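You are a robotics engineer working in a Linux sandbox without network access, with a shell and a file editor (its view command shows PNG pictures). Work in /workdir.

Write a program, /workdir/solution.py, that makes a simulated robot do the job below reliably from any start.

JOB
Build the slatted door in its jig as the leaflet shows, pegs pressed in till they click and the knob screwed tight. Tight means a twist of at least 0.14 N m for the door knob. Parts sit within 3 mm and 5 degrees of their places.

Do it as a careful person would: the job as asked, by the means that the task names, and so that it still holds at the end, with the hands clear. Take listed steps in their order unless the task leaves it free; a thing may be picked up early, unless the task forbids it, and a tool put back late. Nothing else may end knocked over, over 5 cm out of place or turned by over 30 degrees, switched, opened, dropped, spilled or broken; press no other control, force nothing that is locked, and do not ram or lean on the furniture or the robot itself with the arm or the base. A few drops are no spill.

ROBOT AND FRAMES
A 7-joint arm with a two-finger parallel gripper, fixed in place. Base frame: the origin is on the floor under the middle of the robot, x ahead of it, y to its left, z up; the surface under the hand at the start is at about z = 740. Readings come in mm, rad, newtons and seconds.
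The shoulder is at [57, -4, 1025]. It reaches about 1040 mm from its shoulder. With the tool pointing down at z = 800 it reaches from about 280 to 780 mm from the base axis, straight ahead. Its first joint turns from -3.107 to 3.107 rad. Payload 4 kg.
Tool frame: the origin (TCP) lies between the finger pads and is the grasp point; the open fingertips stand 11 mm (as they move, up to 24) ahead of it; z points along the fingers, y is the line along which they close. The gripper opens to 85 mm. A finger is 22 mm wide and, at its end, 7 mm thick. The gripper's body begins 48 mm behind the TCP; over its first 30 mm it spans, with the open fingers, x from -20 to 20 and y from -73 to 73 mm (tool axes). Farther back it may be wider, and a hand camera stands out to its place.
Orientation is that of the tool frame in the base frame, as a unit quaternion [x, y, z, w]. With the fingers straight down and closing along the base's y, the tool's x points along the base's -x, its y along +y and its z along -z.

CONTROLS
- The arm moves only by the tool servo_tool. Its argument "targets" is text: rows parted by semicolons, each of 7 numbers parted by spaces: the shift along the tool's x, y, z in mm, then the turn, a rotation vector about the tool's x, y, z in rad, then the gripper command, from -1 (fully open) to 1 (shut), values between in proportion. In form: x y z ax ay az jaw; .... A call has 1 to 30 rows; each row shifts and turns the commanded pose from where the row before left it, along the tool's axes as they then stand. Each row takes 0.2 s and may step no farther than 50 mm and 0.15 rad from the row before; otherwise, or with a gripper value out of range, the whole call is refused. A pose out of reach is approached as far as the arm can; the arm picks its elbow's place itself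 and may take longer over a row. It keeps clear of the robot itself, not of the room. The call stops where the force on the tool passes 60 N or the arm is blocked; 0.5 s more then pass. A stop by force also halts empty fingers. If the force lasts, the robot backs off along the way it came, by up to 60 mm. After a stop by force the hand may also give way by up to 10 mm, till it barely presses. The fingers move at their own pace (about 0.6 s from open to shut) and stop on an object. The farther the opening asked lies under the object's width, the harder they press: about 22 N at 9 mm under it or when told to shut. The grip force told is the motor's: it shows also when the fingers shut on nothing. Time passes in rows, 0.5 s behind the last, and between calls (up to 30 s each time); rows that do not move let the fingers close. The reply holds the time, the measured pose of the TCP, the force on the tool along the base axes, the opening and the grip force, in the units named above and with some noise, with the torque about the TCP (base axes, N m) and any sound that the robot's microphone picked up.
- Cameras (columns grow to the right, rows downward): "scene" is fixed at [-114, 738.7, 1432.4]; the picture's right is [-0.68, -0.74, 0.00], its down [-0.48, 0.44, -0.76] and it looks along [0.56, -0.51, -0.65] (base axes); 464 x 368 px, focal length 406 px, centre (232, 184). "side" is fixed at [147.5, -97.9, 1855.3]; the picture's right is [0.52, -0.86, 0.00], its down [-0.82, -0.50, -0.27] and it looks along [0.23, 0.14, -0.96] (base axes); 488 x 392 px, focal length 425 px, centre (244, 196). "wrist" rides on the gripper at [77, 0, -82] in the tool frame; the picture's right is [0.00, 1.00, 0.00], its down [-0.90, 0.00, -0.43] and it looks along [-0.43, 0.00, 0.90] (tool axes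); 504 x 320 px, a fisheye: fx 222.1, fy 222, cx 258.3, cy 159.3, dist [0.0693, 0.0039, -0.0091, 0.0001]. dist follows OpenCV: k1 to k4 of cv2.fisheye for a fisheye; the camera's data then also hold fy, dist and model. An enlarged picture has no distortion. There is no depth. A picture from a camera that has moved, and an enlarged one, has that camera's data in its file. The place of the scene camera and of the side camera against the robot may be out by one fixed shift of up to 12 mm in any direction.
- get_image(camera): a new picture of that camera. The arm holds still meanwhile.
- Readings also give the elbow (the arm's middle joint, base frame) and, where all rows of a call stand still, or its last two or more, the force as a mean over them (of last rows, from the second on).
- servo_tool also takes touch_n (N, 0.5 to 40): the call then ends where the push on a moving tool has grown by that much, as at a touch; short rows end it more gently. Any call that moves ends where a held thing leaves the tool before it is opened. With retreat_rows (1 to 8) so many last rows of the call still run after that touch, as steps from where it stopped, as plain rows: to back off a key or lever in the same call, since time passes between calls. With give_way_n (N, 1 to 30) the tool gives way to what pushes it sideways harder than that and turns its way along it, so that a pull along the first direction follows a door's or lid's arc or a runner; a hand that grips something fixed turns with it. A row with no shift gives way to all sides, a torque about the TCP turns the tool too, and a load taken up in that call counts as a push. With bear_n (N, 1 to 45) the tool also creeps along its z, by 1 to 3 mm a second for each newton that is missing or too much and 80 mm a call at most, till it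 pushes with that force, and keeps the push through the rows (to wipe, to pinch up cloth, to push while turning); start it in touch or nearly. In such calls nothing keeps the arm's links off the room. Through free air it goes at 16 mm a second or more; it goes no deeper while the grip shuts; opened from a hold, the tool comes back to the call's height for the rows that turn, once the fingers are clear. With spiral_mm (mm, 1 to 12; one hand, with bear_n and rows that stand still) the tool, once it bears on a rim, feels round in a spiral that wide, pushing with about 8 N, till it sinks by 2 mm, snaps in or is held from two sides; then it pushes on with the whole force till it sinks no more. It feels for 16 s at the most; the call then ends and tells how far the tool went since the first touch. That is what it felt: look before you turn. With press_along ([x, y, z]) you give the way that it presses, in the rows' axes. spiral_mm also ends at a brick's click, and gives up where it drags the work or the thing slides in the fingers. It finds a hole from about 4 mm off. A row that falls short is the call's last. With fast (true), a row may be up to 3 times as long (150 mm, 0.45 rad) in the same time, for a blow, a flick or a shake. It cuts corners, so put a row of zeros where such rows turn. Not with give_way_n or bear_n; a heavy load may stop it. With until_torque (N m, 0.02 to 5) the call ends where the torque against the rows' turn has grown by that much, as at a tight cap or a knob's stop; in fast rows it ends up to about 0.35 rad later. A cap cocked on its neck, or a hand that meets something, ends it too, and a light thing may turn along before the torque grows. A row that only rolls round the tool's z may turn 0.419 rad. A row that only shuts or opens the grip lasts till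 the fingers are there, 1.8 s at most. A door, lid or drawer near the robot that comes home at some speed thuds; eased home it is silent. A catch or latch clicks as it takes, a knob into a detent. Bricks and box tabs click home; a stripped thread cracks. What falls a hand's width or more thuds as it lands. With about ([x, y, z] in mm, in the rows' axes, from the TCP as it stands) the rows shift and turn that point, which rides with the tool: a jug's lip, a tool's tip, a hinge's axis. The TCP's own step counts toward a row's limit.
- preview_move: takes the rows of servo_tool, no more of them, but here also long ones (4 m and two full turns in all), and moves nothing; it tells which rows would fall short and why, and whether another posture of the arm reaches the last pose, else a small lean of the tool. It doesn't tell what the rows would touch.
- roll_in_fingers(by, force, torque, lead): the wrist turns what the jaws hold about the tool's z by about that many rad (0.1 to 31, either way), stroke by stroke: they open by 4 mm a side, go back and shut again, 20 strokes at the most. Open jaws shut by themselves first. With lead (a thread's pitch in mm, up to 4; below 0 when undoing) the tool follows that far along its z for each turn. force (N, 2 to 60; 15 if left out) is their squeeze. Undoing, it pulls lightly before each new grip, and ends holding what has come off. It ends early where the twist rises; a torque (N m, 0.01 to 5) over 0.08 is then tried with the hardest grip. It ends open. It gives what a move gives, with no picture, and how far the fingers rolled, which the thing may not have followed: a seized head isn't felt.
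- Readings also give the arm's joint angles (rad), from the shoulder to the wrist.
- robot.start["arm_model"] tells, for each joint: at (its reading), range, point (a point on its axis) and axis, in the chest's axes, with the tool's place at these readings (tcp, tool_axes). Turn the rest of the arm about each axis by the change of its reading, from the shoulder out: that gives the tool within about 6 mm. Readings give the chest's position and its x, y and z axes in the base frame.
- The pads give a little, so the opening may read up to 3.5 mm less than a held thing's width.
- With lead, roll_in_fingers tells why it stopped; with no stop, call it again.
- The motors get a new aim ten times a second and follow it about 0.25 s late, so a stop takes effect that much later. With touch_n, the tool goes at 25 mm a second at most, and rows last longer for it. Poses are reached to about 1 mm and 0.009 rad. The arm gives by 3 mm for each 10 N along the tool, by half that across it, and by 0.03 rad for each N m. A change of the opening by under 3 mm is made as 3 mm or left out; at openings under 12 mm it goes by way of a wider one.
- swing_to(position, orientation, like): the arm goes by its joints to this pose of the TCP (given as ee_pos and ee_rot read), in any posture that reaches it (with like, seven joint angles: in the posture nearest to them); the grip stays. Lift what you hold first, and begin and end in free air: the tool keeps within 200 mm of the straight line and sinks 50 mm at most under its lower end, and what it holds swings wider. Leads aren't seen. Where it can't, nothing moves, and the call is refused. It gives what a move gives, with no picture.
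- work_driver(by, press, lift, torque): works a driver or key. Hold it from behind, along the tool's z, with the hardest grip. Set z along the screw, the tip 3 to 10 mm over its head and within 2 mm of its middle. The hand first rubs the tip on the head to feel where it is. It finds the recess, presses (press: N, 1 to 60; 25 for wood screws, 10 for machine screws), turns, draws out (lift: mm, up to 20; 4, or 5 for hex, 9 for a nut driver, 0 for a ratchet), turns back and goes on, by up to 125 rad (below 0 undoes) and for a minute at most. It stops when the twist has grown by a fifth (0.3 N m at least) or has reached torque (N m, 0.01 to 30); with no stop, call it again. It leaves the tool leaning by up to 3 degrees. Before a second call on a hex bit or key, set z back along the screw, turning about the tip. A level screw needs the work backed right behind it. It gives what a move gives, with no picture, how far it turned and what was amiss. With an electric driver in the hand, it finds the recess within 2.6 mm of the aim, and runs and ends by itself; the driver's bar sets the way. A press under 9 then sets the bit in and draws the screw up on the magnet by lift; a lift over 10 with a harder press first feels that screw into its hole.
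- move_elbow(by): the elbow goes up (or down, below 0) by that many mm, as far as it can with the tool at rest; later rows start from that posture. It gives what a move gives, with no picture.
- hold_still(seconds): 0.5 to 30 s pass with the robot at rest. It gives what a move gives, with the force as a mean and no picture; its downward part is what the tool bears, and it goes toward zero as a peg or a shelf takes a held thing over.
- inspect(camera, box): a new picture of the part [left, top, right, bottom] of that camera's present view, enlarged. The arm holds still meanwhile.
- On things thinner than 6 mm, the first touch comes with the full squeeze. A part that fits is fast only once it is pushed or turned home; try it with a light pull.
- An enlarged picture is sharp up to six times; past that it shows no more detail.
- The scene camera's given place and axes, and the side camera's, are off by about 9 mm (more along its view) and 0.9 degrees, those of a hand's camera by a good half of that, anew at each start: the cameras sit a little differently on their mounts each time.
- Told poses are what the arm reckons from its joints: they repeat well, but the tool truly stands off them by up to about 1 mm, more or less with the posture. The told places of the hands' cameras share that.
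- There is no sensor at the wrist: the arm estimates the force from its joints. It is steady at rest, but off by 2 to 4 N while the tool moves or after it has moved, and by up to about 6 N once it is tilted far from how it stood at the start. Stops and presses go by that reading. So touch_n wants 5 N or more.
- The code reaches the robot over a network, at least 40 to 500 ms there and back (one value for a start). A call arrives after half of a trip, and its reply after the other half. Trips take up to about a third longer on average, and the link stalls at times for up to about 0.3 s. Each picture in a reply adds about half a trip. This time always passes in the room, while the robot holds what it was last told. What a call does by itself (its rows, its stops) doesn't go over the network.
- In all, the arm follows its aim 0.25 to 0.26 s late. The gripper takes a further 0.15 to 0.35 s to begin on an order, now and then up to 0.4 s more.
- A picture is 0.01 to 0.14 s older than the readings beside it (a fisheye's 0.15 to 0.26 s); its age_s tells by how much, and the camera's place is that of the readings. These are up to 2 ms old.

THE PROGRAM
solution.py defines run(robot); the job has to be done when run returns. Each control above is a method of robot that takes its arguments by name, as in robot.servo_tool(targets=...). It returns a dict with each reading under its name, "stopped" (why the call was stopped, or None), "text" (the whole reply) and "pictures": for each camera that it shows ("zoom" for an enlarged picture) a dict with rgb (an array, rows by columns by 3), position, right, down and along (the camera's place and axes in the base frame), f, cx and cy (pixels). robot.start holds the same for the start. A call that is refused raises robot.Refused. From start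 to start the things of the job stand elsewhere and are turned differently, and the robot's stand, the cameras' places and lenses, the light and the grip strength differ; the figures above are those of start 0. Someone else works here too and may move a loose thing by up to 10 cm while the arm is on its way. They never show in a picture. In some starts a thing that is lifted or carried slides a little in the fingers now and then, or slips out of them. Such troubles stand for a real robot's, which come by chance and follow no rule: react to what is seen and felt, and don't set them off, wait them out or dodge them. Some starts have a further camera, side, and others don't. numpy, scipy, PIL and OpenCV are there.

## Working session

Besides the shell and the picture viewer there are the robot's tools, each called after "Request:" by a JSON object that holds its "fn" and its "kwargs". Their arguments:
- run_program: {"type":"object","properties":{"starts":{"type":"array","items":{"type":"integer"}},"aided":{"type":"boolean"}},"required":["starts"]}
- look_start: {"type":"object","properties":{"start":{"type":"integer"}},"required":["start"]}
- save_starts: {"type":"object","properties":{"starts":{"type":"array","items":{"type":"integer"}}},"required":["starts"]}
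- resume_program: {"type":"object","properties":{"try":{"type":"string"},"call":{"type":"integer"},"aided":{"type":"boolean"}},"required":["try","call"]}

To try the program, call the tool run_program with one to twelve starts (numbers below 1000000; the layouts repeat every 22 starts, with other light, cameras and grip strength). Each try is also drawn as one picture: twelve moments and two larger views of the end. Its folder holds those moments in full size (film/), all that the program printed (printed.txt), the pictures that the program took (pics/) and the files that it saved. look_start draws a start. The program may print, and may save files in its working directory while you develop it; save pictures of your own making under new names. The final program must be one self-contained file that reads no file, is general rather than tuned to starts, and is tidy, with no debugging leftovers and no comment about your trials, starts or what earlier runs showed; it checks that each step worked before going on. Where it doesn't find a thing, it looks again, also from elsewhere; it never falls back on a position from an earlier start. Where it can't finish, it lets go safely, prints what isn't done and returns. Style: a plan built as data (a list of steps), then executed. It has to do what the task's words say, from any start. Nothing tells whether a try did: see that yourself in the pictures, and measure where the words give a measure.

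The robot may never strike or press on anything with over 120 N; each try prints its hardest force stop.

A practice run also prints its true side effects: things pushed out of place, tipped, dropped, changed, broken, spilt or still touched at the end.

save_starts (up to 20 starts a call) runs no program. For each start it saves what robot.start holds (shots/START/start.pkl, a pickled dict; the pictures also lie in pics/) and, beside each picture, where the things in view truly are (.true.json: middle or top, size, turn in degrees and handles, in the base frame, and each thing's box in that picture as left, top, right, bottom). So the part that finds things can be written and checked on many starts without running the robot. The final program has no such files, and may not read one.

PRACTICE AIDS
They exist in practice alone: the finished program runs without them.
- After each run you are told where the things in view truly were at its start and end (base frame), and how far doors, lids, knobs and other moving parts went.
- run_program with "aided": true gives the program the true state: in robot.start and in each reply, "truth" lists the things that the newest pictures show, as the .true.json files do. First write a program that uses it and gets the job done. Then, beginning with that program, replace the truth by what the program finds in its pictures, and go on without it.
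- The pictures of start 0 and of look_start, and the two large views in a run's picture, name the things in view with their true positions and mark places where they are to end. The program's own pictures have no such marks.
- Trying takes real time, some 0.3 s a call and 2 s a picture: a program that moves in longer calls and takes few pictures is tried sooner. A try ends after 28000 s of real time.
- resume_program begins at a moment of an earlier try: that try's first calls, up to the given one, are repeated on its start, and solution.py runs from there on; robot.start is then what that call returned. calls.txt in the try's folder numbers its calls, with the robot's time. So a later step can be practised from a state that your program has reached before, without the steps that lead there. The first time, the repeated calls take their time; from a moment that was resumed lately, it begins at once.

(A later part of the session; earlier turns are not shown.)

```bash
cd /workdir; cat runs/033_start69/printed.txt; cat runs/033_start69/calls.txt | tail -60; ls runs/033_start69/pics; cat runs/034_start69/log.txt | head -120; cat dev/y1.py
```

```text
press in peg 4: no such part can be reached
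press in peg 4: no such part can be reached
press in peg 4: no such part can be reached
press in peg 4: no such part can be reached
press in peg 4: no such part can be reached
press in peg 4: no such part can be reached
press in peg 4: no such part can be reached
press in peg 4: no such part can be reached
Not done: press in peg 4; take the frame as one piece; put in slat 1; put in slat 2; put in slat 3; put in slat 4; put in slat 5; put in slat 6; put in slat 7; pin on the hinge side's cover strip; pin on the knob side's cover strip; screw on the knob
127 269.2 s servo_tool
128 270.8 s servo_tool
129 276.3 s servo_tool
130 276.4 s inspect
131 278.5 s servo_tool
132 280.3 s servo_tool
133 282.1 s servo_tool
134 284.1 s servo_tool
135 287.7 s servo_tool
136 290.8 s servo_tool
137 292.1 s servo_tool
138 293.9 s servo_tool
139 295.5 s servo_tool
140 298.5 s servo_tool
141 298.5 s inspect
142 300.3 s servo_tool
143 302.3 s servo_tool
144 302.4 s inspect
145 304.2 s servo_tool
146 306.1 s servo_tool
147 308.2 s move_elbow
148 308.3 s inspect
149 315.2 s servo_tool
150 317.7 s servo_tool
151 317.8 s inspect
152 319.8 s servo_tool
153 321.6 s servo_tool
154 322.9 s servo_tool
155 324.9 s servo_tool
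156 328.1 s servo_tool
157 331.4 s servo_tool
158 331.5 s inspect
159 331.6 s inspect
160 333.1 s servo_tool
161 335.8 s servo_tool
162 335.9 s inspect
163 337.3 s servo_tool
164 339.0 s servo_tool
165 340.8 s servo_tool
166 340.8 s inspect
167 343.2 s servo_tool
168 343.2 s inspect
169 349.3 s servo_tool
170 350.8 s servo_tool
171 352.9 s servo_tool
172 354.3 s servo_tool
173 356.2 s servo_tool
174 358.3 s servo_tool
175 359.5 s servo_tool
176 361.6 s servo_tool
177 363.0 s servo_tool
178 365.1 s servo_tool
179 366.3 s servo_tool
180 368.4 s servo_tool
181 369.8 s servo_tool
182 372.0 s servo_tool
183 373.3 s servo_tool
184 375.5 s servo_tool
185 376.9 s servo_tool
186 381.6 s servo_tool
000_scene.json
000_scene.png
000_side.json
000_side.png
000_wrist.json
000_wrist.png
005_zoom.json
005_zoom.png
007_zoom.json
007_zoom.png
010_zoom.json
010_zoom.png
012_zoom.json
012_zoom.png
015_zoom.json
015_zoom.png
017_zoom.json
017_zoom.png
023_zoom.json
023_zoom.png
030_zoom.json
030_zoom.png
033_zoom.json
033_zoom.png
041_zoom.json
041_zoom.png
045_zoom.json
045_zoom.png
050_zoom.json
050_zoom.png
052_zoom.json
052_zoom.png
060_zoom.json
060_zoom.png
064_zoom.json
064_zoom.png
068_zoom.json
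068_zoom.png
071_zoom.json
071_zoom.png
078_zoom.json
078_zoom.png
082_zoom.json
082_zoom.png
086_zoom.json
086_zoom.png
089_zoom.json
089_zoom.png
096_zoom.json
096_zoom.png
099_zoom.json
099_zoom.png
104_zoom.json
104_zoom.png
106_zoom.json
106_zoom.png
114_zoom.json
114_zoom.png
115_zoom.json
115_zoom.png
119_zoom.json
119_zoom.png
123_zoom.json
123_zoom.png
125_zoom.json
125_zoom.png
132_zoom.json
132_zoom.png
140_zoom.json
140_zoom.png
141_zoom.json
141_zoom.png
145_zoom.json
145_zoom.png
149_zoom.json
149_zoom.png
152_zoom.json
152_zoom.png
157_zoom.json
157_zoom.png
169_zoom.json
169_zoom.png
173_zoom.json
173_zoom.png
177_zoom.json
177_zoom.png
181_zoom.json
181_zoom.png
188_zoom.json
188_zoom.png
189_zoom.json
189_zoom.png
193_zoom.json
193_zoom.png
197_zoom.json
197_zoom.png
199_zoom.json
199_zoom.png
   fingers 1 0.9576231092327417 [0.6 5.5 5.7 | 1 4 8]
   found BLOCK 1.00 612.09 360.51 739.56 t -0.5 0.5 y 89.96
   found STRIP 1.00 307.75 -263.32 740.13 t 0.2 0.1 y -95.78
   found STRIP 1.00 334.64 -478.58 739.80 t 0.4 -0.0 y 107.86
   found SLAT 0.99 609.13 -295.20 762.01 t -0.0 0.0 y -179.28
   found JIG 0.99 481.76 -54.35 751.81 t 1.8 -0.9 y 89.98
   found NARROW_RAIL 0.98 422.50 322.07 739.98 t 0.2 -0.1 y 1.81
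   found SLAT 0.98 610.33 -400.21 762.00 t -0.1 -0.0 y 0.65
   found SLAT 0.98 609.70 -365.30 762.00 t -0.1 -0.0 y -179.36
   found SLAT 0.98 611.20 -504.97 761.96 t 0.1 -0.1 y 0.57
   found WIDE_RAIL 0.97 479.36 482.79 740.16 t -0.2 0.1 y -159.45
   found SLAT 0.97 609.63 -330.15 761.99 t 0.2 0.0 y 0.68
   found SLAT 0.95 611.04 -470.00 761.99 t -0.0 -0.1 y 0.60
   found SLAT 0.95 610.61 -435.03 762.01 t 0.1 0.1 y -179.36
   found LEAFLET 0.95 719.56 2.86 740.38 t -0.0 0.3 y -102.03
   found KNOB_STILE 0.93 489.32 175.23 739.89 t -0.2 0.1 y -3.92
   found HINGE_STILE 0.93 472.05 249.02 740.25 t -1.1 0.2 y -0.25
   found KNOB 1.00 502.38 -267.11 740.27 t -0.0 0.0 y 2.66
   found PEG 0.99 646.59 446.87 749.37 t 985.7 0.0 y 80.60
   found PEG 0.94 739.83 380.72 749.43 t 985.7 0.0 y -50.67
   found PEG 0.91 671.90 284.55 749.33 t 985.7 -0.0 y 118.62
   found PEG 0.76 487.24 115.46 749.31 t 985.7 0.0 y 179.25
   [60.0] [440.5, 266.8, 1039.6] 85.1 out of reach, approached as far as the arm can: row 1
   elbow [ 0.38  0.26 -0.09  1.63 -0.25  1.09  1.03] [ 0.45  0.25  0.    1.63 -0.28  1.09  1.06]
   [73.6] [486.3, -24.9, 975.7] 85.1 out of reach, approached as far as the arm can: row 1
   elbow [ 0.33  0.44  0.15  1.63  0.37  1.25 -2.04] [ 0.23  0.44  0.    1.63  0.43  1.27 -2.1 ]
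   spot KNOB_STILE 8 0.95/253 [-0.2 -0.2 0.1 | 0 -0 0]
   choice 10.0 [44.  7.  0.] stance [465.66   0.38 779.39   0.14   0.29   2.69] q [ 0.31  0.89  0.    1.44 -0.13  1.11 -0.3 ]
   gripped 44.1 err [-0.2 0.2 -0.5 | 4 -4 -4] [0.  0.7 0. ]
   held 9 [0.96] [0.1 0.1 0.1 | 1 4 -0]
   door 9 drift [0.0 0.0 0.0 | 0 0 0]
   down [-1.2  1.9  6.3] [0.3 0.2 0.0 | 5 -1 2] None
   held 10 [0.94] [-0.0 0.0 -0.1 | -0 0 0]
   proud 0.5 short 0
   door 11 drift [0.0 0.0 0.0 | 0 0 0]
   check 11 0.94 [0.4 0.4 0.2 | 2 0 2]
   misfit 0.8
   spot HINGE_STILE 12 0.96/261 [-0.1 -0.4 -0.1 | 0 -1 -1]
   choice 11.6 [44.  7.  0.] stance [479.57   0.54 777.12   0.    -0.     2.6 ] q [ 0.54  0.75  0.    1.73 -0.    0.66 -0.54]
   gripped 44.1 err [-0.6 -0.2 0.2 | 1 4 1] [-1.   0.6  0.5]
   held 13 [0.95] [-0.2 -0.0 -0.4 | -0 -4 -2]
   door 13 drift [-0.1 0.0 -0.0 | -0 -0 0] KNOB 0.63/56 [-0.09 -0.    0.  ]
   down [1.9 1.8 2.7] [-0.0 0.3 0.1 | -0 1 -3] None
   held 14 [0.96] [-0.0 0.0 -0.1 | 0 2 0]
   proud 0.3 short 0
   door 15 drift [-0.0 0.0 0.0 | 0 0 0] KNOB 0.67/79 [-0.01 -0.02 -0.  ]
   check 15 0.99 [-0.2 0.4 -0.4 | -0 0 -3]
   misfit 0.9
   spot NARROW_RAIL 16 1.00/208 [0.9 0.1 -0.1 | -0 -0 -1]
   choice 11.2 [40.  7.  0.] stance [486.23   0.72 777.65  -0.     0.     2.45] q [ 0.73  0.75  0.    1.71  0.    0.68 -0.69]
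   gripped 40.1 err [0.0 0.2 -0.3 | 1 -1 -2] [-0.2  1.8 -0.5]
   held 17 [0.83] [-0.7 -0.0 0.2 | -0 1 0]
   door 17 drift [-0.0 0.4 -0.4 | -0 0 1] KNOB 0.78/74 [-0.42 -0.   -0.01] HING 1.00/76 [ 0.96 -0.    0.02]
   down [1.  1.  4.1] [-0.1 0.0 -0.5 | 0 -1 -3] None
   held 18 [1.] [0.1 0.0 0.1 | 0 -3 -1]
   proud -0.3 short 0
   door 19 drift [-0.1 0.6 -0.4 | -0 1 0] KNOB 0.84/156 [ 0.7  -0.18 -0.01] HING 1.00/76 [ 0.11 -0.01  0.02]
   check 19 1.00 [-0.0 -0.7 0.1 | -1 2 -2]
   misfit 0.9
   spot WIDE_RAIL 20 1.00/215 [-0.2 0.5 0.1 | 0 -0 7]
   choice 11.6 [50.  7.  0.] stance [639.85   0.85 776.86  -0.    -0.     2.65] q [ 0.85  1.04  0.    1.03  0.    1.07 -0.49]
   gripped 50.0 err [0.1 -0.1 -0.1 | 3 -4 -5] [1.2 1.6 1. ]
   held 21 [0.86] [-0.2 0.0 0.7 | 0 3 9]
   door 21 drift [0.0 -0.4 -0.1 | 0 0 -0] KNOB 0.86/58 [ 0.22  0.01 -0.01] HING 1.00/52 [-0.7   0.04  0.01]
   down [0.4 1.1 4.7] [0.0 0.3 0.1 | -2 -1 1] None
   held 22 [1.] [0.1 -0.0 0.2 | -0 -2 1]
   proud 0.3 short 0
   door 23 drift [-0.1 -0.3 -0.1 | -0 0 -0] KNOB 0.82/139 [-0.34 -0.27 -0.01] HING 1.00/75 [-0.13  0.12  0.01]
   check 23 0.96 [-0.0 -0.2 -0.0 | -7 -3 -1]
   misfit 0.6
   spot PEG 24 1.00/84 [0.1 0.4 0.3 | -7 -0 -1]
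   choice 10.5 [17.6  7.  12. ] stance [675.28   0.42 768.11   0.64   0.05   4.78] q [ 0.16  1.37  0.    0.5  -0.6   1.52  2.01]
   gripped 17.7 err [-0.2 0.0 0.2 | -7 4 -1] [ 0.6  2.  -0.4]
   [204.3] [559.6, 153.9, 831.6] 17.7 out of reach, approached as far as the arm can: row 1
   elbow [-0.05  1.05 -0.2   1.07 -0.3   1.48  0.84] [ 0.04  1.03  0.    1.07 -0.45  1.51  0.93]
   held 25 [0.95] [0.2 0.0 -0.0 | -0 5 0]
   door 26 drift [0.1 0.0 0.0 | -0 0 -0] KNOB 0.83/155 [ 0.47 -0.05  0.  ] NARR 0.98/116 [ 0.12  0.4  -0.01]
   down [ 1.7 -0.9  3.1] [-0.2 -0.3 13.2 | -4 2 -4] None
   held 27 [0.95] [-0.5 0.0 0.2 | 0 3 -0]
   proud 13.4 short 12
   door 28 drift [-0.1 -0.0 -0.0 | -0 0 -0] KNOB 0.84/161 [-0.01 -0.03  0.  ] NARR 0.96/87 [-0.04  0.07  0.  ]
   check 28 0.92 [0.1 -0.2 13.6 | 13 33 -0]
   misfit 13.7
   door 29 drift [-0.3 0.0 0.2 | 0 -0 0] KNOB 0.84/250 [-0.09 -0.1  -0.01] NARR 0.98/101 [-0.31  0.08  0.  ]
   [226.2] [396.0, 67.0, 816.2] 0.0 heard: snap | stopped in row 27: TOUCH
   press [0.3 1.6 2.7] [ 1.02  0.79 -0.66] stopped in row 27: the force on the tool
   [235.7] [644.5, 438.2, 823.1] 60.4 out of reach, approached as far as the arm can: row 1
   elbow [ 0.29  1.02 -0.17  1.29 -1.    0.65  1.82] [ 0.38  1.01  0.    1.29 -1.16  0.73  1.9 ]
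   spot PEG 30 0.98/92 [-0.0 0.2 1.7 | 4 -0 1]
   choice 11.3 [17.6  7.  12. ] stance [729.75   0.64 767.11   0.56  -0.57   3.91] q [ 0.38  1.11  0.    1.28 -1.25  0.71  2.02]
   gripped 17.7 err [0.3 0.4 0.1 | 2 -6 -3] [ 0.5  2.4 -1.4]
   held 31 [0.99] [0.8 0.2 -0.7 | -1 7 1]
   door 32 drift [-0.1 0.2 -0.2 | -0 0 0] KNOB 0.71/85 [-0.12 -0.12  0.01] HING 0.90/96 [ 0.43 -0.21  0.01] NARR 0.92/205 [ 0.16  0.17 -0.01]
   down [1.1 1.6 2.1] [0.6 -0.3 14.1 | 4 -1 -4] None
   held 33 [0.95] [-0.3 -0.1 0.2 | -0 2 0]
   proud 14.1 short 12
   door 34 drift [-0.3 0.2 -0.2 | -0 0 -0] KNOB 0.80/90 [ 0.08  0.01 -0.  ] HING 0.96/95 [ 0.03 -0.28  0.01] NARR 0.95/179 [-0.    0.15 -0.  ]
   check 34 0.89 [0.3 -0.0 14.7 | 3 -1 -0]
   misfit 14.7
   [263.1] [569.3, 66.5, 852.2] 0.0 out of reach, approached as far as the arm can: row 1
   elbow [ 0.17  0.68  0.07  1.55 -0.06  0.92 -1.13] [ 0.13  0.68  0.    1.54  0.    0.92 -1.18]
   door 35 drift [-0.1 0.2 -0.3 | -0 0 -0] KNOB 0.82/106 [-0.02  0.04 -0.01] HING 0.92/133 [ 0.09 -0.13  0.02] NARR 0.88/113 [-0.21  0.12 -0.01]
   [269.2] [570.4, 65.9, 815.9] 0.0 heard: snap
   press [-6.4 -1.3 27. ] [ 1.38 -0.81 -1.09] None
   [278.7] [477.7, 121.8, 819.9] 59.7 out of reach, approached as far as the arm can: row 1
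   elbow [ 0.02  0.64 -0.39  1.85  0.35  0.72  0.97] [ 0.28  0.6   0.    1.86 -0.    0.69  1.29]
   spot PEG 36 0.88/82 [0.1 0.5 0.5 | -10 -0 -2]
   choice 5.6 [37.15  7.    0.  ] stance [434.9    0.28 764.91  -0.     0.     4.42] q [0.28 0.71 0.   1.9  0.   0.54 1.27]
   gripped 36.9 err [-0.2 0.3 -0.1 | 4 -1 -3] [1.2 1.5 0.3]
   stage [354.2  320.14 747.42] 9.26
   [309.5] [411.5, 196.7, 915.5] 85.1 out of reach, approached as far as the arm can: row 1
   elbow [-0.14  0.61 -0.17  1.84 -0.7   1.16  1.98] [-0.02  0.6   0.    1.85 -0.77  1.22  2.05]
   seated PEG 0.00 [0.0 0.0 0.0 | 0 0 0]
   fallen PEG [37, 38, 39] 0.98 [353.62 319.87 748.46] up [-0.98  0.13  0.16] 0.98 [353.62 319.88 748.43] up [-0.98 -0.11  0.16]
   confirm PEG [0.94 0.98 1.  ] [83. 85. 85.] [-0.4 0.0 0.1 | 0 1 0]
   search [37, 38, 39] missing []
   spot PEG 40 0.97/57 [0.2 0.1 2.5 | 0 -7 -0]
   choice 11.3 [17.6  7.  12. ] stance [433.99   0.78 767.21   0.8    0.01   1.58] q [ 0.3   0.97  0.    1.7  -0.8   1.08 -0.47]
   gripped 17.7 err [-0.1 0.2 -0.0 | -1 -0 -2] [-0.1  0.8  1.8]
   held 41 [0.94] [-0.9 -0.1 -0.6 | -0 1 -0]
import sys,pickle,os
os.chdir('/tmp')
src=''.join(open(f).read() for f in sorted(__import__('glob').glob('/workdir/dev/src/[a-z]_*.py')))+open('/workdir/dev/debug_tail.py').read()
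exec(src)
def load(path):
    d=pickle.load(open(path,'rb'));out=[]
    for nm,pose,held,built,tone,play in d['things']:
        t=Body(globals()[nm],pose,play,held);t.built=built;out.append(t)
    return out
run_,n,shape=sys.argv[1],int(sys.argv[2]),globals()[sys.argv[3]]
things=load(f'/workdir/runs/{run_}/view{n:03d}.pkl');first=load(f'/workdir/runs/{run_}/view008.pkl')
b=Builder.__new__(Builder);bench=b.bench=Bench.__new__(Bench);bench.things=things
upto=[KNOB_STILE,HINGE_STILE,NARROW_RAIL,WIDE_RAIL];upto=upto[:upto.index(shape)+1]
b.vacated=[p for t in first if t.shape in upto for p in carry(t.pose,[(x,0,0) for x in (-70,0,70)])]
body=bench.all(shape)[0];c=choose(body,None,things)
bench.load=body;body.pose=inverse(c.tool)@body.pose@c.twin;body.held=True;body.width=c.width
options=[]
for lean, roll in product(LEANS, (0, -0.87, 0.87)):
    tilted = turn(x=roll) @ turn(y=lean) @ DOWN
    lying = tilted @ body.pose
    tilted = frame(np.r_[-carry(lying, body.shape.middle)[:2], -carry(lying, body.shape.corners)[:, 2].min()]) @ tilted
    options.append((awry(body.shape, lying) + 5*abs(lying[2,0])+0.1 * abs(lean) + 0.1 * abs(roll), tilted,lean,roll))
for cost,tilted,lean,roll in sorted(options,key=lambda o:o[0])[:6]:
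    tool=b.free_spot(tilted,None)
    print('%.2f lean %.2f roll %.2f'%(cost,lean,roll),(tilted@body.pose)[2,:3],None if tool is None else (tool[:3,3],tool[:3,2],carry(tool@body.pose,body.shape.middle)), 'clear',clearance([raised(frame((450,0,TABLE))@tilted,5)],body.width+8,[]))
```

```bash
cd /workdir; cat dev/debug_tail.py; cat dev/t_short.py; ls runs/034_start69 | head -70; cat dev/src/b_shapes.py | sed -n 1,205p
```

```text
# ======== development only ========
import pickle as _pk, time as _tm, sys as _sys, re as _re
np.set_printoptions(precision=2, suppress=True, linewidth=220)
_T0=_tm.time()
NAMES={v:k for k,v in list(globals().items()) if isinstance(v,Shape)}
def pp(T): return '%.2f %.2f %.2f t %.1f %.1f y %.2f'%(*T[:3,3],T[2,0]*1e3,T[2,1]*1e3,np.degrees(heading(T)))
def mo(T): m=to_motion(T);return '[%.1f %.1f %.1f | %.0f %.0f %.0f]'%(*m[:3],*m[3:]*1e3)
_NP=[0]
def _things(bench): return [(NAMES[t.shape],t.pose,t.held,t.built,t.tone,t.play) for t in bench.things]
_pic=Bench.picture
def _picture(self,region=NEAR_BOX):
    v=_pic(self,region);v.n=_NP[0];_NP[0]+=1
    _pk.dump(dict(rgb=v.rgb.astype(np.uint8),f=v.focal,c=v.centre,tool=v.told,mount=self.lens.mount,opening=self.load.width if self.load else self.arm.opening,
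        things=_things(self)),open('view%03d.pkl'%v.n,'wb'))
    return v
Bench.picture=_picture
_rd=Arm.read
_LOG=open('log.txt','w')
def log(*a): print('  ',*a,file=_LOG,flush=True)
_print=print
def print(*a,**k):
    if 'file' not in k: _print(*a,file=_LOG,flush=True)
    _print(*a,**k)
def _read(self,reply):
    _rd(self,reply);self.t=reply.get('t')
    rest=[l for l in self.text.split('\n') if not _re.match('(t|ee_pos|ee_rot|ft_force|moment|grip_width|gripper_force|joint angles|elbow|chest position|chest axes):|joints allow|mean force',l)]
    if rest: log('[%s]'%self.t,reply['ee_pos'],self.opening,' | '.join(rest).replace('the force on the tool changed by as much as was asked; the commanded pose now lies on the row\'s line, as far along as the tool got','TOUCH')[:600])
Arm.read=_read
class _Count:
    def __init__(s,r): s._r=r;s.start=r.start;s.Refused=r.Refused;s.n=0
    def __getattr__(s,k):
        f=getattr(s._r,k)
        def g(**kw):
            s.n+=1;return f(**kw)
        return g
def _save(b,name):
    _pk.dump(dict(mount=b.bench.lens.mount,told=b.bench.told_mount,fish={k:v for k,v in b.bench.fisheye.items()},jaw=b.arm.jaw,aim=b.arm.aim,things=_things(b.bench),vacated=b.vacated,room=b.bench.room),open(name,'wb'))
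def _restore(robot,path):
    d=_pk.load(open(path,'rb'));b=Builder.__new__(Builder);b.robot=robot;b.arm=Arm(robot);b.arm.jaw=d['jaw'];b.arm.aim=d['aim'];b.vacated=d['vacated']
    n=Bench.__new__(Bench);n.robot=robot;n.arm=b.arm;n.load=None;n.fisheye=d['fish'];n.told_mount=d['told'];n.lens=Lens(d['mount']);n.drift=np.eye(4);n.room=d['room'];b.choice=b.origin=None;b.nudges=cycle(NUDGES);n.things=[];n.awaited={};n.phantoms=[];n.lenience=0.0
    for nm,pose,held,built,tone,play in d['things']:
        t=Body(globals()[nm],pose,play,held);t.built=built;t.tone=ANY_TONE if tone==ANY_TONE else tone;n.things.append(t)
    b.bench=n;return b
_TN={'KNOB_STILE':'knob stile','HINGE_STILE':'hinge stile','NARROW_RAIL':'narrow','WIDE_RAIL':'wide','SLAT':'slat','STRIP':'strip','PEG':'peg','KNOB':'door knob'}
def _truth(robot,bench,body,tag):
    tr=getattr(robot,'truth',None)
    if not tr or NAMES[body.shape] not in _TN: return
    pose=bench.arm.pose@body.pose if body.held else body.pose
    c=carry(pose,body.shape.middle)
    cand=[t for t in tr if _TN[NAMES[body.shape]] in t['name'] and 'centre' in t]
    if not cand: return log('TRUTH',tag,'unseen',[t['name'] for t in tr][:0]);
    t=min(cand,key=lambda t:np.linalg.norm(c-t['centre']))
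    d=np.array(t['centre'])-c
    log('TRUTH',tag,NAMES[body.shape],'d',(d@bench.arm.pose[:3,:3] if body.held else d).round(1),'yaw',t.get('yaw'),'%.0f'%np.degrees(heading(pose)),'tilt',t.get('tilt'),'%.0f'%np.degrees(np.arccos(pose[2,2].clip(-1,1))))
def _getattr(s,k):
    if k=='truth': return s.__dict__.get('_t')
    f=getattr(s._r,k)
    def g(**kw):
        s.n+=1;r=f(**kw)
        if k=='inspect': s._t=r.get('truth')
        return r
    return g
_Count.__getattr__=_getattr
_gl=Bench.gauge_load
def _gauge_load(self,view):
    _truth(self.robot,self,self.load,'before');p=self.load.pose;_gl(self,view)
    if not alike(p,self.load.pose,1.5,.02): _truth(self.robot,self,self.load,'after')
Bench.gauge_load=_gauge_load
_mf=Builder.misfit
def _misfit(self,step,body):
    r=_mf(self,step,body);_truth(self.robot,self.bench,body,'placed');return r
Builder.misfit=_misfit
def run(robot):
    cv2.setNumThreads(1)
    robot=_Count(robot);b=Builder(robot)
    for step in PLAN[:9]:
        if not b.carry_out(step): break
    b.withdraw();log('END')
calls.txt
film
film.png
log.txt
pics
printed.txt
solution.py
view000.pkl
view001.pkl
view002.pkl
view003.pkl
view004.pkl
view005.pkl
view006.pkl
view007.pkl
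view008.pkl
view009.pkl
view010.pkl
view011.pkl
view012.pkl
view013.pkl
view014.pkl
view015.pkl
view016.pkl
view017.pkl
view018.pkl
view019.pkl
view020.pkl
view021.pkl
view022.pkl
view023.pkl
view024.pkl
view025.pkl
view026.pkl
view027.pkl
view028.pkl
view029.pkl
view030.pkl
view031.pkl
view032.pkl
view033.pkl
view034.pkl
view035.pkl
view036.pkl
view037.pkl
view038.pkl
view039.pkl
view040.pkl
view041.pkl
view042.pkl
view043.pkl
view044.pkl
view045.pkl
view046.pkl
view047.pkl
view048.pkl
view049.pkl
view050.pkl
view051.pkl
view052.pkl
view053.pkl
view054.pkl
view055.pkl
# ---------------------------------------------------------------- models of the things

# Mixes of red, green and blue in which a thing is brighter than what lies around it.
PALE, BROWN, WALNUT, DARK = (0.5, 0.5, 0), (1.3, -0.9, 0), (1.2, -1.2, 0), (-0.35, -0.45, -0.2)
RUDDY, ANY_TONE = "the ratio of red to green", "any change of colour"


def box(xs, ys, zs):
    return np.array(list(product(xs, ys, zs)), float)


def lathe(profile, at=(0, 0, 0), sides=24):
    """A solid round the z axis, from pairs of height and radius."""
    angles = np.arange(sides) * 2 * np.pi / sides
    return np.array([(r * np.cos(a), r * np.sin(a), z) for z, r in profile for a in angles]) + at


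def dome(z, radius, height):
    return [(z + height * (1 - share ** 2), radius * share) for share in (1, 0.85, 0.68, 0.5, 0.3, 0.1)]


class Shape:
    """Convex pieces, with samples along their edges; plain pieces only hide and obstruct."""

    def __init__(self, pieces, plain=(), holes=(), tone=PALE, spacing=3.0, rest=np.eye(4)):
        self.pieces, self.plain, self.tone, self.rest = pieces, plain, tone, rest
        hulls = [ConvexHull(piece) for piece in (*pieces, *plain)]
        planes = [np.unique(hull.equations.round(5), axis=0) for hull in hulls]
        self.planes = np.vstack(planes)
        self.firsts = np.cumsum([0] + [len(p) for p in planes[:-1]])
        self.corners = np.vstack([hull.points[hull.vertices] for hull in hulls])
        self.low, self.high = self.corners.min(0), self.corners.max(0)
        self.middle, self.radius = (self.low + self.high) / 2, np.linalg.norm(self.high - self.low) / 2
        edges = [self.open_edges(hull, spacing) for hull in hulls]
        outline, _, first, second = np.vstack(edges).transpose(1, 0, 2)
        cell = np.where(np.linalg.norm(outline, axis=1, keepdims=True) < 60, 4, 12)
        sparse = np.unique(np.c_[outline // cell, cell], axis=0, return_index=True)[1]
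        self.outline, self.core = outline[sparse], (outline - 3 * unit(first + second))[sparse]
        self.edges = np.vstack(edges[:len(pieces)] + [self.rim(*hole) for hole in holes])

    def open_edges(self, hull, spacing):
        """Rows of point, direction and the two face normals, where no other piece covers the edge."""
        rows = []
        for i, k in product(range(len(hull.simplices)), range(3)):
            j = hull.neighbors[i, k]
            first, second = hull.equations[[i, j], :3]
            if j > i and first @ second < 0.9999:
                a, b = hull.points[np.delete(hull.simplices[i], k)]
                count = max(1, round(np.linalg.norm(b - a) / spacing))
                rows += [(a + (b - a) * (n + 0.5) / count, unit(b - a), first, second) for n in range(count)]
        rows = np.array(rows)
        points, _, first, second = rows.transpose(1, 0, 2)
        for face, other in ((first, second), (second, first)):
            rows[self.gap(points + 0.1 * face - 0.2 * self.outward(face, other)) < 0, 1] = 0
        return rows[rows[:, 1].any(1)]

    @staticmethod
    def rim(x, y, z, radius):
        """The edge between a hole's chamfer and its bore."""
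        angles = np.arange(20) * np.pi / 10
        out = np.c_[np.cos(angles), np.sin(angles), 0 * angles]
        return np.stack([(x, y, z - 1.2) + radius * out, np.cross(UP, out), unit(UP - 0.5 * out), -out], 1)

    @staticmethod
    def outward(face, other):
        """The direction in a face that leads out over its edge with the other face."""
        return unit(other - dot(face, other)[:, None] * face)

    def gap(self, points):
        """How far the points lie outside the shape, at the least."""
        heights = points @ self.planes[:, :3].T + self.planes[:, 3]
        return np.maximum.reduceat(heights, self.firsts, axis=-1).min(-1)

    def hides(self, eye, points):
        start = self.planes[:, :3] @ eye + self.planes[:, 3]
        rise = (points - eye) @ self.planes[:, :3].T + 1e-9
        meet = -start / rise
        enter = np.maximum.reduceat(np.where(rise < 0, meet, 0), self.firsts, axis=1)
        leave = np.minimum.reduceat(np.where(rise > 0, meet, 1), self.firsts, axis=1)
        return ((enter > 0) & (enter < np.minimum(leave, 1))).any(1)


# The door's frame has x along the stiles, y from the knob side to the hinge side and z up from the jig's floor.
THICKNESS = 30.0
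STILE_Y, NARROW_X, WIDE_X = 87.0, -121.0, 116.0
MIDDLE_X, SLAT_PITCH, SLAT_Z, SLANT = -5.0, 26.15, 17.5, np.radians(50)
PIN_X, PIN_Y, STUD_Y = 66.0, 10.0, -12.0
JIG_FLOOR, FENCE, RACK_FLOOR = 12.0, 10.0, 8.0


def stile_shape(side):
    """A stile with its grooves toward side * y."""
    def groove(k, z):
        return MIDDLE_X + k * SLAT_PITCH + (z - SLAT_Z) / np.tan(SLANT)

    half = 3.5 / np.sin(SLANT)
    teeth = [np.array([(x, side * y, z) for y in (14, 22) for z in (7, THICKNESS)
                       for x in (groove(k, z) + half if k > -4 else -101, groove(k + 1, z) - half if k < 3 else 91)])
             for k in range(-4, 4)]
    body = [box((-101, 91), (-22 * side, 14 * side), (7, THICKNESS)), box((-101, 91), (-22, 22), (0, 7)),
            box((-141, -101), (-22, 22), (0, 15)), box((91, 141), (-22, 22), (0, 15))]
    metal = [lathe(((30, 2.6), (39, 2.6)), (MIDDLE_X + x, side * PIN_Y, 0), 6) for x in (-PIN_X, PIN_X)]
    if side > 0:
        metal.append(lathe(((30, 3.2), (41, 3.2)), (MIDDLE_X, STUD_Y, 0), 6))
    else:
        metal += [box(xs, (22, 28), (14, 31.5)) for xs in ((-85, -45), (44, 84))]
    return Shape(body + teeth, metal, [(x, 0, 15, 5.2) for x in (NARROW_X, WIDE_X)])


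def rail_shape(width):
    ys = (-width / 2, width / 2)
    return Shape([box((-109, 109), ys, (15, THICKNESS)), box((-64.7, 64.7), ys, (0, 15))],
                 holes=[(x, 0, THICKNESS, 5.2) for x in (-STILE_Y, STILE_Y)])


def jig_shape():
    fences = [box((142 * s, 158.4 * s), (-130, 130), (0, FENCE)) for s in (-1, 1)]
    fences += [box((-142, 142), (110 * s, 130 * s), (0, FENCE)) for s in (-1, 1)]
    board, panel = box((-158.4, 158.4), (-130, 130), (-JIG_FLOOR, 0)), box((-99.5, 89.5), (-63.5, 63.5), (0, 4))
    return Shape(fences, [board, panel], tone=BROWN, spacing=4.0, rest=shift(z=JIG_FLOOR))


def joined(places):
    """One shape from several, each at its place."""
    return Shape([carry(pose, piece) for shape, pose in places.items() for piece in shape.pieces],
                 [carry(pose, piece) for shape, pose in places.items() for piece in shape.plain])


@lru_cache(maxsize=None)
def hand_shape(opening):
    """The gripper in the tool's frame, its bulky parts with a margin; the pads' facings are matched."""
    inner, tip = opening / 2, tip_length(opening)
    outline = ((11, 37.5), (11, 6), (10.2, 3.4), (8.2, 1.2), (5.5, 0.5))
    facings, links = [], []
    for s in (-1, 1):
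        facings.append(np.vstack([box((-x, x), (s * inner, s * (inner + 1.4)), (tip - back,)) for x, back in outline]))
        links.append(np.vstack([box((-x, x), (s * (inner + 1.6), s * (inner + 7)), (tip - back,)) for x, back in outline]))
        links.append(np.vstack([box((-7.5, 7.5), (s * (inner + 7), s * (inner + out)), (tip - back,))
                                for back, out in ((6, 9), (10, 13), (34, 15))]))
        links.append(np.vstack([box((-14, 14), (s * (inner + 5), s * (inner + 20)), (tip - 34,)),
                                box((-19.5, 19.5), (s * (inner + 1), s * (inner + 34)), (tip - 48,)),
                                box((-19.5, 19.5), (s * 10, s * max(66, inner + 31)), (-60, -85))]))
    palm = [box((-20, 20), (-40, 40), (-48, -80)), lathe(((-68, 42), (-150, 46)), sides=12)]
    wrist = lathe(((-150, 52), (-360, 56)), sides=12)
    fittings = [carry(shift(83, 0, -94) @ turn(y=-0.44), box(*[(-19, 19)] * 3)), box((35, 80), (-14, 14), (-98, -138)),
                box((35, 84), (-52, 52), (-138, -188)), box((-62, -35), (-26, 26), (-112, -160))]
    return Shape(facings, links + palm + [wrist] + fittings, tone=DARK, spacing=1.5)


def tip_length(opening):
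    """How far the fingertips stand ahead of the tool's origin."""
    return np.sqrt(57.5 ** 2 - (opening / 2 - 5.6) ** 2) - 33.0


KNOB_STILE, HINGE_STILE = stile_shape(1), stile_shape(-1)
NARROW_RAIL, WIDE_RAIL = rail_shape(40), rail_shape(50)
SLAT = Shape([box((-72.5, 72.5), (-3, 3), (-14, 14))], spacing=2.0, rest=shift(z=RACK_FLOOR + 14))
STRIP = Shape([box((-95, 95), (-12, 12), (0, 10))], holes=[(x, 0, 10, 2.8) for x in (-PIN_X, PIN_X)])
# A peg's origin is the middle of its head's round wall, and its z runs from the tip to the head.
PEG = Shape([lathe(((-4, 8.8), (4, 8.8), (6.6, 5.7))), lathe(((-29.6, 3), (-26.3, 5), (-4, 5)))],
            tone=WALNUT, spacing=1.5, rest=shift(z=9.35) @ turn(y=np.radians(-80.3)))
KNOB = Shape([lathe(((0, 9), (16, 9))), lathe([(16, 15), *dome(25, 15, 3.5)])], tone=WALNUT, spacing=1.5)
BLOCK = Shape([box((-46.5, 46.5), (-41, 41), (0, 20))], holes=[(x, y, 20, 5.2) for x in (-24, 24) for y in (-22, 22)])
RACK = Shape([box((-122, 122), (-41, 41), (0, 18))], tone=BROWN)
LEAFLET = Shape([np.array([(x, y, z) for x in (-211, 211) for y, z in ((0, 0), (151, 260), (195, 0))])], spacing=8.0)
JIG = jig_shape()
FRAME_PLACES = {KNOB_STILE: shift(y=-STILE_Y), HINGE_STILE: shift(y=STILE_Y),
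                NARROW_RAIL: flat(NARROW_X, 0, 0, np.pi / 2), WIDE_RAIL: flat(WIDE_X, 0, 0, -np.pi / 2)}
FRAME = joined(FRAME_PLACES)

# How freely a fit may move a body: along three axes and about them.
FIXED = (1e-3, 1e-3, 1e-3, 1e-5, 1e-5, 1e-5)
SEATED = (0.7, 0.7, 0.1, 0.0007, 0.0007, 0.004)
RESTING = (20, 20, 0.5, 0.002, 0.002, 0.2)
STRAYED = (20, 20, 0.7, 0.01, 0.01, 0.2)
TUMBLED = (20, 20, 20, 0.4, 0.4, 0.4)
GRIPPED = (1.0, 0.4, 0.7, 0.004, 0.01, 0.004)
SLID = (10, 0.4, 6, 0.004, 0.2, 0.004)


class Body:
    """A thing, its pose (in the tool's frame while it is held) and its play along and about the guiding axes."""

    def __init__(self, shape, pose, play=RESTING, held=False, guide=np.eye(3)):
        self.shape, self.pose, self.tone, self.guide = shape, pose, shape.tone, guide
        self.play, self.held, self.built, self.fallen, self.width = play, held, False, False, None

    def at(self, tool):
        return tool @ self.pose if self.held else self.pose

    def double(self):
        """A like body, to try a fit on."""
        other = Body(self.shape, self.pose, self.play)
        other.tone = self.tone
        return other

    def settle(self, pose):
        """From now on the body counts as built in, with little play about this pose."""
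        self.pose, self.built, self.fallen, self.play = pose, True, False, SEATED

    @property
    def centre(self):
        return carry(self.pose, self.shape.middle)
```

```bash
cd /workdir; cat dev/src/d_find.py; sed -n 1,100p dev/src/e_arm.py
```

```text
# ---------------------------------------------------------------- finding things anew


@lru_cache(maxsize=None)
def upper_samples(shape, roll, count=90):
    """Samples round the faces that look up when the shape is rolled so about its length."""
    up = turn(x=roll)[2, :3]
    points, along, first, second = shape.edges.transpose(1, 0, 2)
    swap = ((second - first) @ up > 0)[:, None]
    face, other = np.where(swap, second, first), np.where(swap, first, second)
    keep = (face @ up > 0.4) & (other @ up < 0.3)
    lengthwise = abs(along[:, 0]) > 0.99
    for kind in (lengthwise, ~lengthwise):
        members = np.flatnonzero(keep & kind)
        keep[members] = np.arange(len(members)) % max(1, round(2 * len(members) / count)) == 0
    return Samples(points[keep], along[keep], Shape.outward(face, other)[keep], np.ones(keep.sum()))


@lru_cache(maxsize=None)
def long_edge(shape, roll, side):
    """The y and z of the rolled shape's long upper edge toward side * y."""
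    samples = upper_samples(shape, roll)
    points, outward = carry(turn(x=roll), samples.points), carry(turn(x=roll), samples.outward)
    return points[np.argmax(side * points[:, 1] + 100 * side * outward[:, 1]), 1:]


def segments(view, tone):
    """The picture's straight edges, as pairs of pixels with the brighter side on their left."""
    grey = (view.toned(tone) + 60 * (tone != PALE)).clip(0, 255).astype(np.uint8)
    lines = cv2.createLineSegmentDetector().detect(grey)[0]
    return [] if lines is None else [line for line in lines.reshape(-1, 2, 2) if np.linalg.norm(line[1] - line[0]) >= 12]


def on_line(views, shape, roll, side, a, b):
    """The pose, and its score, in which one long edge of the rolled shape runs through the points a and b."""
    length, span = shape.high[0] - shape.low[0], np.linalg.norm(b - a)
    if not 0.14 * length < span < length + 12 or np.hypot(*a[:2]) > 1150:
        return 0.0, None
    samples, along = upper_samples(shape, roll), side * (a - b) / span
    pose = flat(*(a + b) / 2, np.arctan2(along[1], along[0])) @ turn(y=-np.arcsin(along[2]))
    pose = pose @ shift(0, *-long_edge(shape, roll, side)) @ turn(x=roll)
    slides = np.arange(-8 - (length - span) / 2, 8 + (length - span) / 2, 2.5)
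    score = 0.0
    for view in views:
        places, _, normals, _ = view.edges(pose, samples._replace(points=samples.points + slides[:, None, None] * (1, 0, 0)))
        pixels = view.pixels(places)
        seen = (view.fall(shape.tone, 1.5, pixels, normals) / 6).clip(-0.3, 1)
        score = score + np.where(view.inside(pixels), seen, 0.1).mean(1) / len(views)
    return score.max(), pose @ shift(slides[score.argmax()])


def leading(guesses, least, count):
    """The poses of the best guesses, without repeats."""
    poses = []
    for score, pose in sorted(guesses, key=lambda guess: -guess[0]):
        if score > least and len(poses) < count and not any(alike(pose, other, 4, 0.1) for other in poses):
            poses.append(pose)
    return poses


def resting_bars(view, shape):
    """Poses in which the shape rests as usual, with a long upper edge on a straight edge of the picture."""
    level = TABLE + shape.rest[2, 3]
    guesses = [on_line([view], shape, 0.0, side, *view.on_level(line, level + long_edge(shape, 0.0, side)[1]))
               for line, side in product(segments(view, shape.tone), (-1, 1))]
    return leading(guesses, 0.3, 24 if shape is SLAT else 6)


def strange_lines(views, known):
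    """The ends of those straight edges over the table that the views agree on and that no known thing has."""
    heights, shares = TABLE + np.arange(1, 90, 1.5), np.linspace(0.05, 0.95, 12)[:, None]
    lines = []
    for view in views:
        for line in (line for line in segments(view, PALE) if np.linalg.norm(line[1] - line[0]) > 24):
            ends = np.array([view.on_level(line, z) for z in heights])
            a, b = (ends[index.ravel(), k] for k, index in enumerate(np.indices((len(heights),) * 2)))
            gentle = abs(unit(b - a)[:, 2]) < 0.65
            points = a[gentle, None] * (1 - shares) + b[gentle, None] * shares
            score = 0.0
            for other in (other for other in views if other is not view):
                pixels = other.pixels(points)
                normals = unit(pixels[:, -1:] - pixels[:, :1])[..., ::-1] * (-1, 1)
                score = score + np.sqrt((other.fall(PALE, 1.2, pixels, normals) / 15).clip(0, 1)).mean(1) / (len(views) - 1)
            best = points[score.argmax()]
            gaps = [thing.shape.gap(carry(inverse(thing.pose), best)) for thing in known]
            if score.max() > 0.3 and (np.min([best[:, 2] - TABLE, *gaps], axis=0) > 2).mean() > 0.5:
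                lines.append(best[[0, -1]])
    return lines


def fallen_bars(views, shape, known):
    """Poses in which the shape lies any way, with a long edge on a line that the views show."""
    rolls = np.arange(12 if shape in (SLAT, STRIP) else 24) * np.pi / 12
    guesses = [on_line(views, shape, roll, side, a, b)
               for (a, b), roll, side in product(strange_lines(views, known), rolls, (-1, 1))]
    return leading(guesses, 0.15, 30)


def resting_spots(view, shape, known):
    """Poses that rest the shape on a small walnut-coloured spot which no known thing accounts for."""
    red, green, _ = cv2.GaussianBlur(view.rgb, (0, 0), 1.0).transpose(2, 0, 1)
    mask = ((red > 1.22 * green) & (red > green + 8)).astype(np.uint8)
    for body in known:
        corners = carry(body.at(view.tool), body.shape.corners)
        if (carry(inverse(view.camera), corners)[:, 2] > 10).all():
            cv2.fillConvexPoly(mask, cv2.convexHull(view.pixels(corners).astype(np.int32)), 0)
    mask = cv2.morphologyEx(mask, cv2.MORPH_OPEN, np.ones((3, 3), np.uint8))
    _, _, stats, middles = cv2.connectedComponentsWithStats(mask)
    middle = carry(shape.rest, shape.corners.mean(0) / 2 + shape.middle / 2)
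    poses = []
    for area, place in zip(stats[1:, cv2.CC_STAT_AREA], view.on_level(middles[1:], TABLE + middle[2])):
        size = area * (carry(inverse(view.camera), place)[2] / view.focal) ** 2
        if 0.15 < size / shape.radius ** 2 < 3.5 and np.hypot(*place[:2]) < 1150:
            yaws = ANY_TURN if shape is PEG else [0]
            poses += [flat(*place[:2], TABLE, yaw) @ shift(-middle[0], -middle[1]) @ shape.rest for yaw in yaws]
    return poses


def fallen_spots(views, shape, known):
    """Poses that put the shape, turned any way, where all views show a walnut-coloured spot."""
    middle = views[0].on_level(views[0].size[None] / 2, TABLE)[0]
    across = np.arange(-220, 221, 3.0)
    cells = np.stack(np.meshgrid(across, across, np.arange(6, 58, 3.0)), -1).reshape(len(across), -1, 3) + middle
    seen = []
    for view in views:
        walnut = view.toned(RUDDY)
        walnut = np.where(cv2.dilate(walnut, np.ones((5, 5))) < 89, walnut, 0).clip(0)
        spots = cv2.GaussianBlur(walnut, (0, 0), view.focal / 90) - cv2.GaussianBlur(walnut, (0, 0), view.focal / 24)
        seen.append(cv2.remap(spots, view.pixels(cells).astype(np.float32), None, cv2.INTER_LINEAR).ravel())
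    seen = np.sort(seen, axis=0)
    score, cells = seen[0] + seen[1] + 0.2 * seen[-1], cells.reshape(-1, 3)
    cells, score = cells[score > 3], score[score > 3]
    for thing in known:
        score[thing.shape.gap(carry(inverse(thing.pose), cells)) < (5 if thing.shape.tone == WALNUT else 1)] = 0
    turns = [turn(z=yaw) @ turn(y=tilt) for yaw in ANY_TURN for tilt in (1.0, 1.4, 1.9)] + [np.eye(4), turn(y=np.pi)]
    guesses = []
    while len(guesses) < 6 * len(turns) and score.any():
        cell = cells[score.argmax()]
        score[np.linalg.norm(cells - cell, axis=1) < 22] = 0
        guesses += [settled(views, Body(shape, frame(cell) @ turned @ frame(-shape.middle))) for turned in turns]
    return leading(guesses, 0.15, 30)


def settled(views, body):
    """The best score and pose of a small body, among shifts of up to 12 mm."""
    shifts = box(*[np.arange(-12, 13, 3)] * 2, np.arange(-9, 10, 4.5))
    total, count = np.zeros(len(shifts)), 0
    for view in views:
        samples = view.visible(body, ())
        if len(samples.points):
            places, _, normals, _ = view.edges(body.pose, samples)
            total += np.sqrt((view.fall(RUDDY, 2.0, view.pixels(places + shifts[:, None]), normals) / 8).clip(0, 1)).sum(1)
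            count += len(places)
    total[shifts[:, 2] < TABLE - 3 - carry(body.pose, body.shape.corners)[:, 2].min()] = 0
    return total.max() / max(count, 100), frame(shifts[total.argmax()]) @ body.pose


def fully_seen(shape):
    """About how many samples a picture of the whole shape has at the least."""
    return 45 if shape.tone == WALNUT else min(0.25 * len(shape.edges), 150)


def standing(views, body, others, within):
    """How well the views bear out the whole body, from 0 to 1."""
    shares, counts = np.array([view.agreement(body, others, within) for view in views]).T
    return shares @ counts / max(counts.sum(), 1) * min(1.0, counts.max() / fully_seen(body.shape)) ** 0.5


def buried(a, points, b):
    """The share of one body's points that lie inside another, but for a slat in the rack or a peg in a hole."""
    shapes = {a.shape, b.shape}
    slotted = shapes == {SLAT, RACK} or any(p.shape is PEG and p.pose[2, 2] > 0.9 and q.shape.tone != WALNUT
                                            for p, q in ((a, b), (b, a)))
    if slotted or np.linalg.norm(a.centre - b.centre) > a.shape.radius + b.shape.radius:
        return 0.0
    return (b.shape.gap(carry(inverse(b.pose) @ a.pose, points)) < -0.5).mean()


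def overlap(a, b):
    return buried(a, a.shape.core, b) > 0 or buried(b, b.shape.core, a) > 0


def find(views, wanted, known, within=1.0, least=0.6):
    """New bodies for the wanted shapes (a list, with repeats) where they rest as usual, best matches first."""
    rated = []
    for shape, view in product(dict.fromkeys(wanted), views):
        spots = shape.tone == WALNUT
        for pose in resting_spots(view, shape, known) if spots else resting_bars(view, shape):
            body = Body(shape, pose)
            if any(b.shape is not RACK and b.shape.gap(carry(inverse(b.pose), body.centre)) < 0 for b in known):
                continue
            fit([view], [body], known, (5, 2.5) if spots else (4,))
            tried = any(other.shape is shape and alike(other.pose, body.pose, 2, 0.1) for _, other in rated)
            if not tried and view.agreement(body, known, 1.5 * within)[0] > least - 0.1:
                fit(views, [body], known, (3 * within, 1.5 * within))
                rated.append((standing(views, body, known, within), body))
    found, wanted = [], list(wanted)
    for score, body in sorted(rated, key=lambda pair: -pair[0]):
        if score > least and body.shape in wanted and not any(overlap(body, other) for other in known + found):
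            log("found", NAMES[body.shape], "%.2f" % score, pp(body.pose))
            found.append(body)
            wanted.remove(body.shape)
    return found


def find_fallen(views, shape, known):
    """Bodies of the shape that lie any way, from views far apart, with their scores."""
    rated, tones = [], (RUDDY, ANY_TONE) if shape.tone == WALNUT else (PALE, PALE)
    for pose in (fallen_spots if shape.tone == WALNUT else fallen_bars)(views, shape, known):
        body, score = Body(shape, pose, TUMBLED), 0.0
        for tone in tones:
            body.tone = tone
            fit(views, [body], known, (3, 1.5, 1) if score else (6, 3, 2))
            score += standing(views, body, known, 0.8 if score else 1.5) / 2
            if score < 0.2 or any(alike(other.pose, body.pose, 1, 0.05) for _, other in rated):
                break
        else:
            inner = np.vstack([shape.core, (shape.core + shape.middle) / 2])
            sunk = (carry(body.pose, inner)[:, 2] < TABLE - 1).mean() + sum(buried(body, inner, other) for other in known)
            outline = carry(body.pose, shape.outline)
            gaps = [b.shape.gap(carry(inverse(b.pose), outline)).min() for b in known]
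            support = min([outline[:, 2].min() - TABLE, *gaps])
            rated.append((score - min(0.6, 4 * sunk) - 0.15 * (support > 5), body))
    return rated


# ---------------------------------------------------------------- the arm

SHOULDER = np.array([60.0, 0.0, 1025.0])
UPPER_ARM, FOREARM, WRIST_TO_TOOL = 420.8, 314.4, 309.5
DOWN = turn(y=np.pi)
WIDE_OPEN = 85.2
COLUMN = Body(Shape([lathe(((0, 75), (420, 75)), sides=12)], spacing=40.0), shift(SHOULDER[0], 0, TABLE))


class Trouble(Exception):
    """Something did not go as meant; the step may be tried again, after a new look for the part in doubt."""

    def __init__(self, words, doubted=None):
        super().__init__(words)
        self.doubted = doubted


def bearing_of(point):
    return np.arctan2(*(point - SHOULDER)[1::-1])


def posture(pose):
    """The joint angles that reach the pose with the elbow straight up."""
    wrist = pose[:3, 3] - WRIST_TO_TOOL * pose[:3, 2] - SHOULDER
    swivel = np.arctan2(wrist[1], wrist[0])
    elbow = np.arccos(np.clip((wrist @ wrist - UPPER_ARM ** 2 - FOREARM ** 2) / (2 * UPPER_ARM * FOREARM), -1, 1))
    lift = np.arctan2(np.hypot(*wrist[:2]), wrist[2])
    lift -= np.arctan2(FOREARM * np.sin(elbow), UPPER_ARM + FOREARM * np.cos(elbow))
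    rest = turn(y=-lift - elbow) @ turn(z=-swivel) @ pose
    return np.array([swivel, lift, 0, elbow, -np.arctan2(rest[1, 2], rest[0, 2]),
                     np.arccos(rest[2, 2].clip(-1, 1)), -np.arctan2(-rest[2, 1], rest[2, 0])])


def leeway(pose):
    """How far the pose keeps the joints from their stops and the wrist from lining up."""
    q = posture(pose)
    return min(q[3] - 0.3, 2.47 - q[3], 2.5 - abs(q[4]), q[5] - 0.25, 1.97 - q[5], 2.75 - abs(q[6]))


def stance(pose):
    """A pose as reach, bearing and height from the shoulder's axis, two leans and a spin."""
    x, y = pose[:2, 3] - SHOULDER[:2]
    local = turn(z=-np.arctan2(y, x)) @ pose
    axis = np.cross(-UP, local[:3, 2])
    lean = unit(axis) * np.arctan2(np.linalg.norm(axis), -local[2, 2])
    near = posture(pose)[6] + np.pi
    spin = near + wrap(heading(turn(*-lean) @ local @ DOWN) - near)
    return np.array([np.hypot(x, y), np.arctan2(y, x), pose[2, 3], lean[0], lean[1], spin])


def from_stance(values):
    reach, bearing, z, sideways, inward, spin = values
    return flat(*SHOULDER[:2], z, bearing) @ shift(reach) @ turn(sideways, inward) @ turn(z=spin) @ DOWN


def sweep(stances, step=36.0):
    """Poses, a row apart, along a way through the stances that starts and ends gently."""
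    path = []
    for a, b in zip(stances, stances[1:]):
        probes = [from_stance(a + (b - a) * share) for share in np.linspace(0, 1, 5)]
        rows = max(max(gap / step, angle / 0.125) for gap, angle in map(apart, probes, probes[1:])) * 4
        if rows > 0.01:
            path += [from_stance(a + (b - a) * share) for share in eased(rows)]
    return path


def eased(rows):
    steps = np.r_[0.5, np.ones(max(0, int(np.ceil(rows)) - 1)), 0.5]
    return steps.cumsum() / steps.sum()


def straight(a, b, step):
    gap, angle = apart(a, b)
    return [between(a, b, share) for share in eased(max(gap / step, angle / min(0.125, 0.012 * step)))]


def clearance(poses, opening, things, load=None, enough=25.0):
    """The least gap that the arm, and a load in its hand, keeps from the things and the table."""
    poses = np.array(poses)
    movers = [(hand_shape(round(opening)), poses)] + ([(load.shape, poses @ load.pose)] if load else [])
    least = enough
    for shape, places in movers:
        points = (shape.outline @ places[:, :3, :3].transpose(0, 2, 1) + places[:, None, :3, 3]).reshape(-1, 3)
        least = min(least, points[:, 2].min() - TABLE)
        low = points[points[:, 2] < TABLE + 70 + enough]
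        for thing in (*things, COLUMN):
            tall = thing.shape.radius > 220
            local = carry(inverse(thing.pose), points if tall else low)
            local = local[((local > thing.shape.low - enough) & (local < thing.shape.high + enough)).all(1)]
            if len(local):
                into = np.linalg.inv(places) @ thing.pose
                corners = thing.shape.corners @ into[:, :3, :3].transpose(0, 2, 1) + into[:, None, :3, 3]
                least = min(least, thing.shape.gap(local).min(), shape.gap(corners).min())
    forearms = np.vstack([np.linspace(elbow_for(pose), carry(pose, -WRIST_TO_TOOL * UP), 10) for pose in poses[::2]])
    gaps = [thing.shape.gap(carry(inverse(thing.pose), forearms)).min() - 65 for thing in things if thing.shape is LEAFLET]
    return min([least, *gaps])


def elbow_for(pose):
    swivel, lift = posture(pose)[:2]
```

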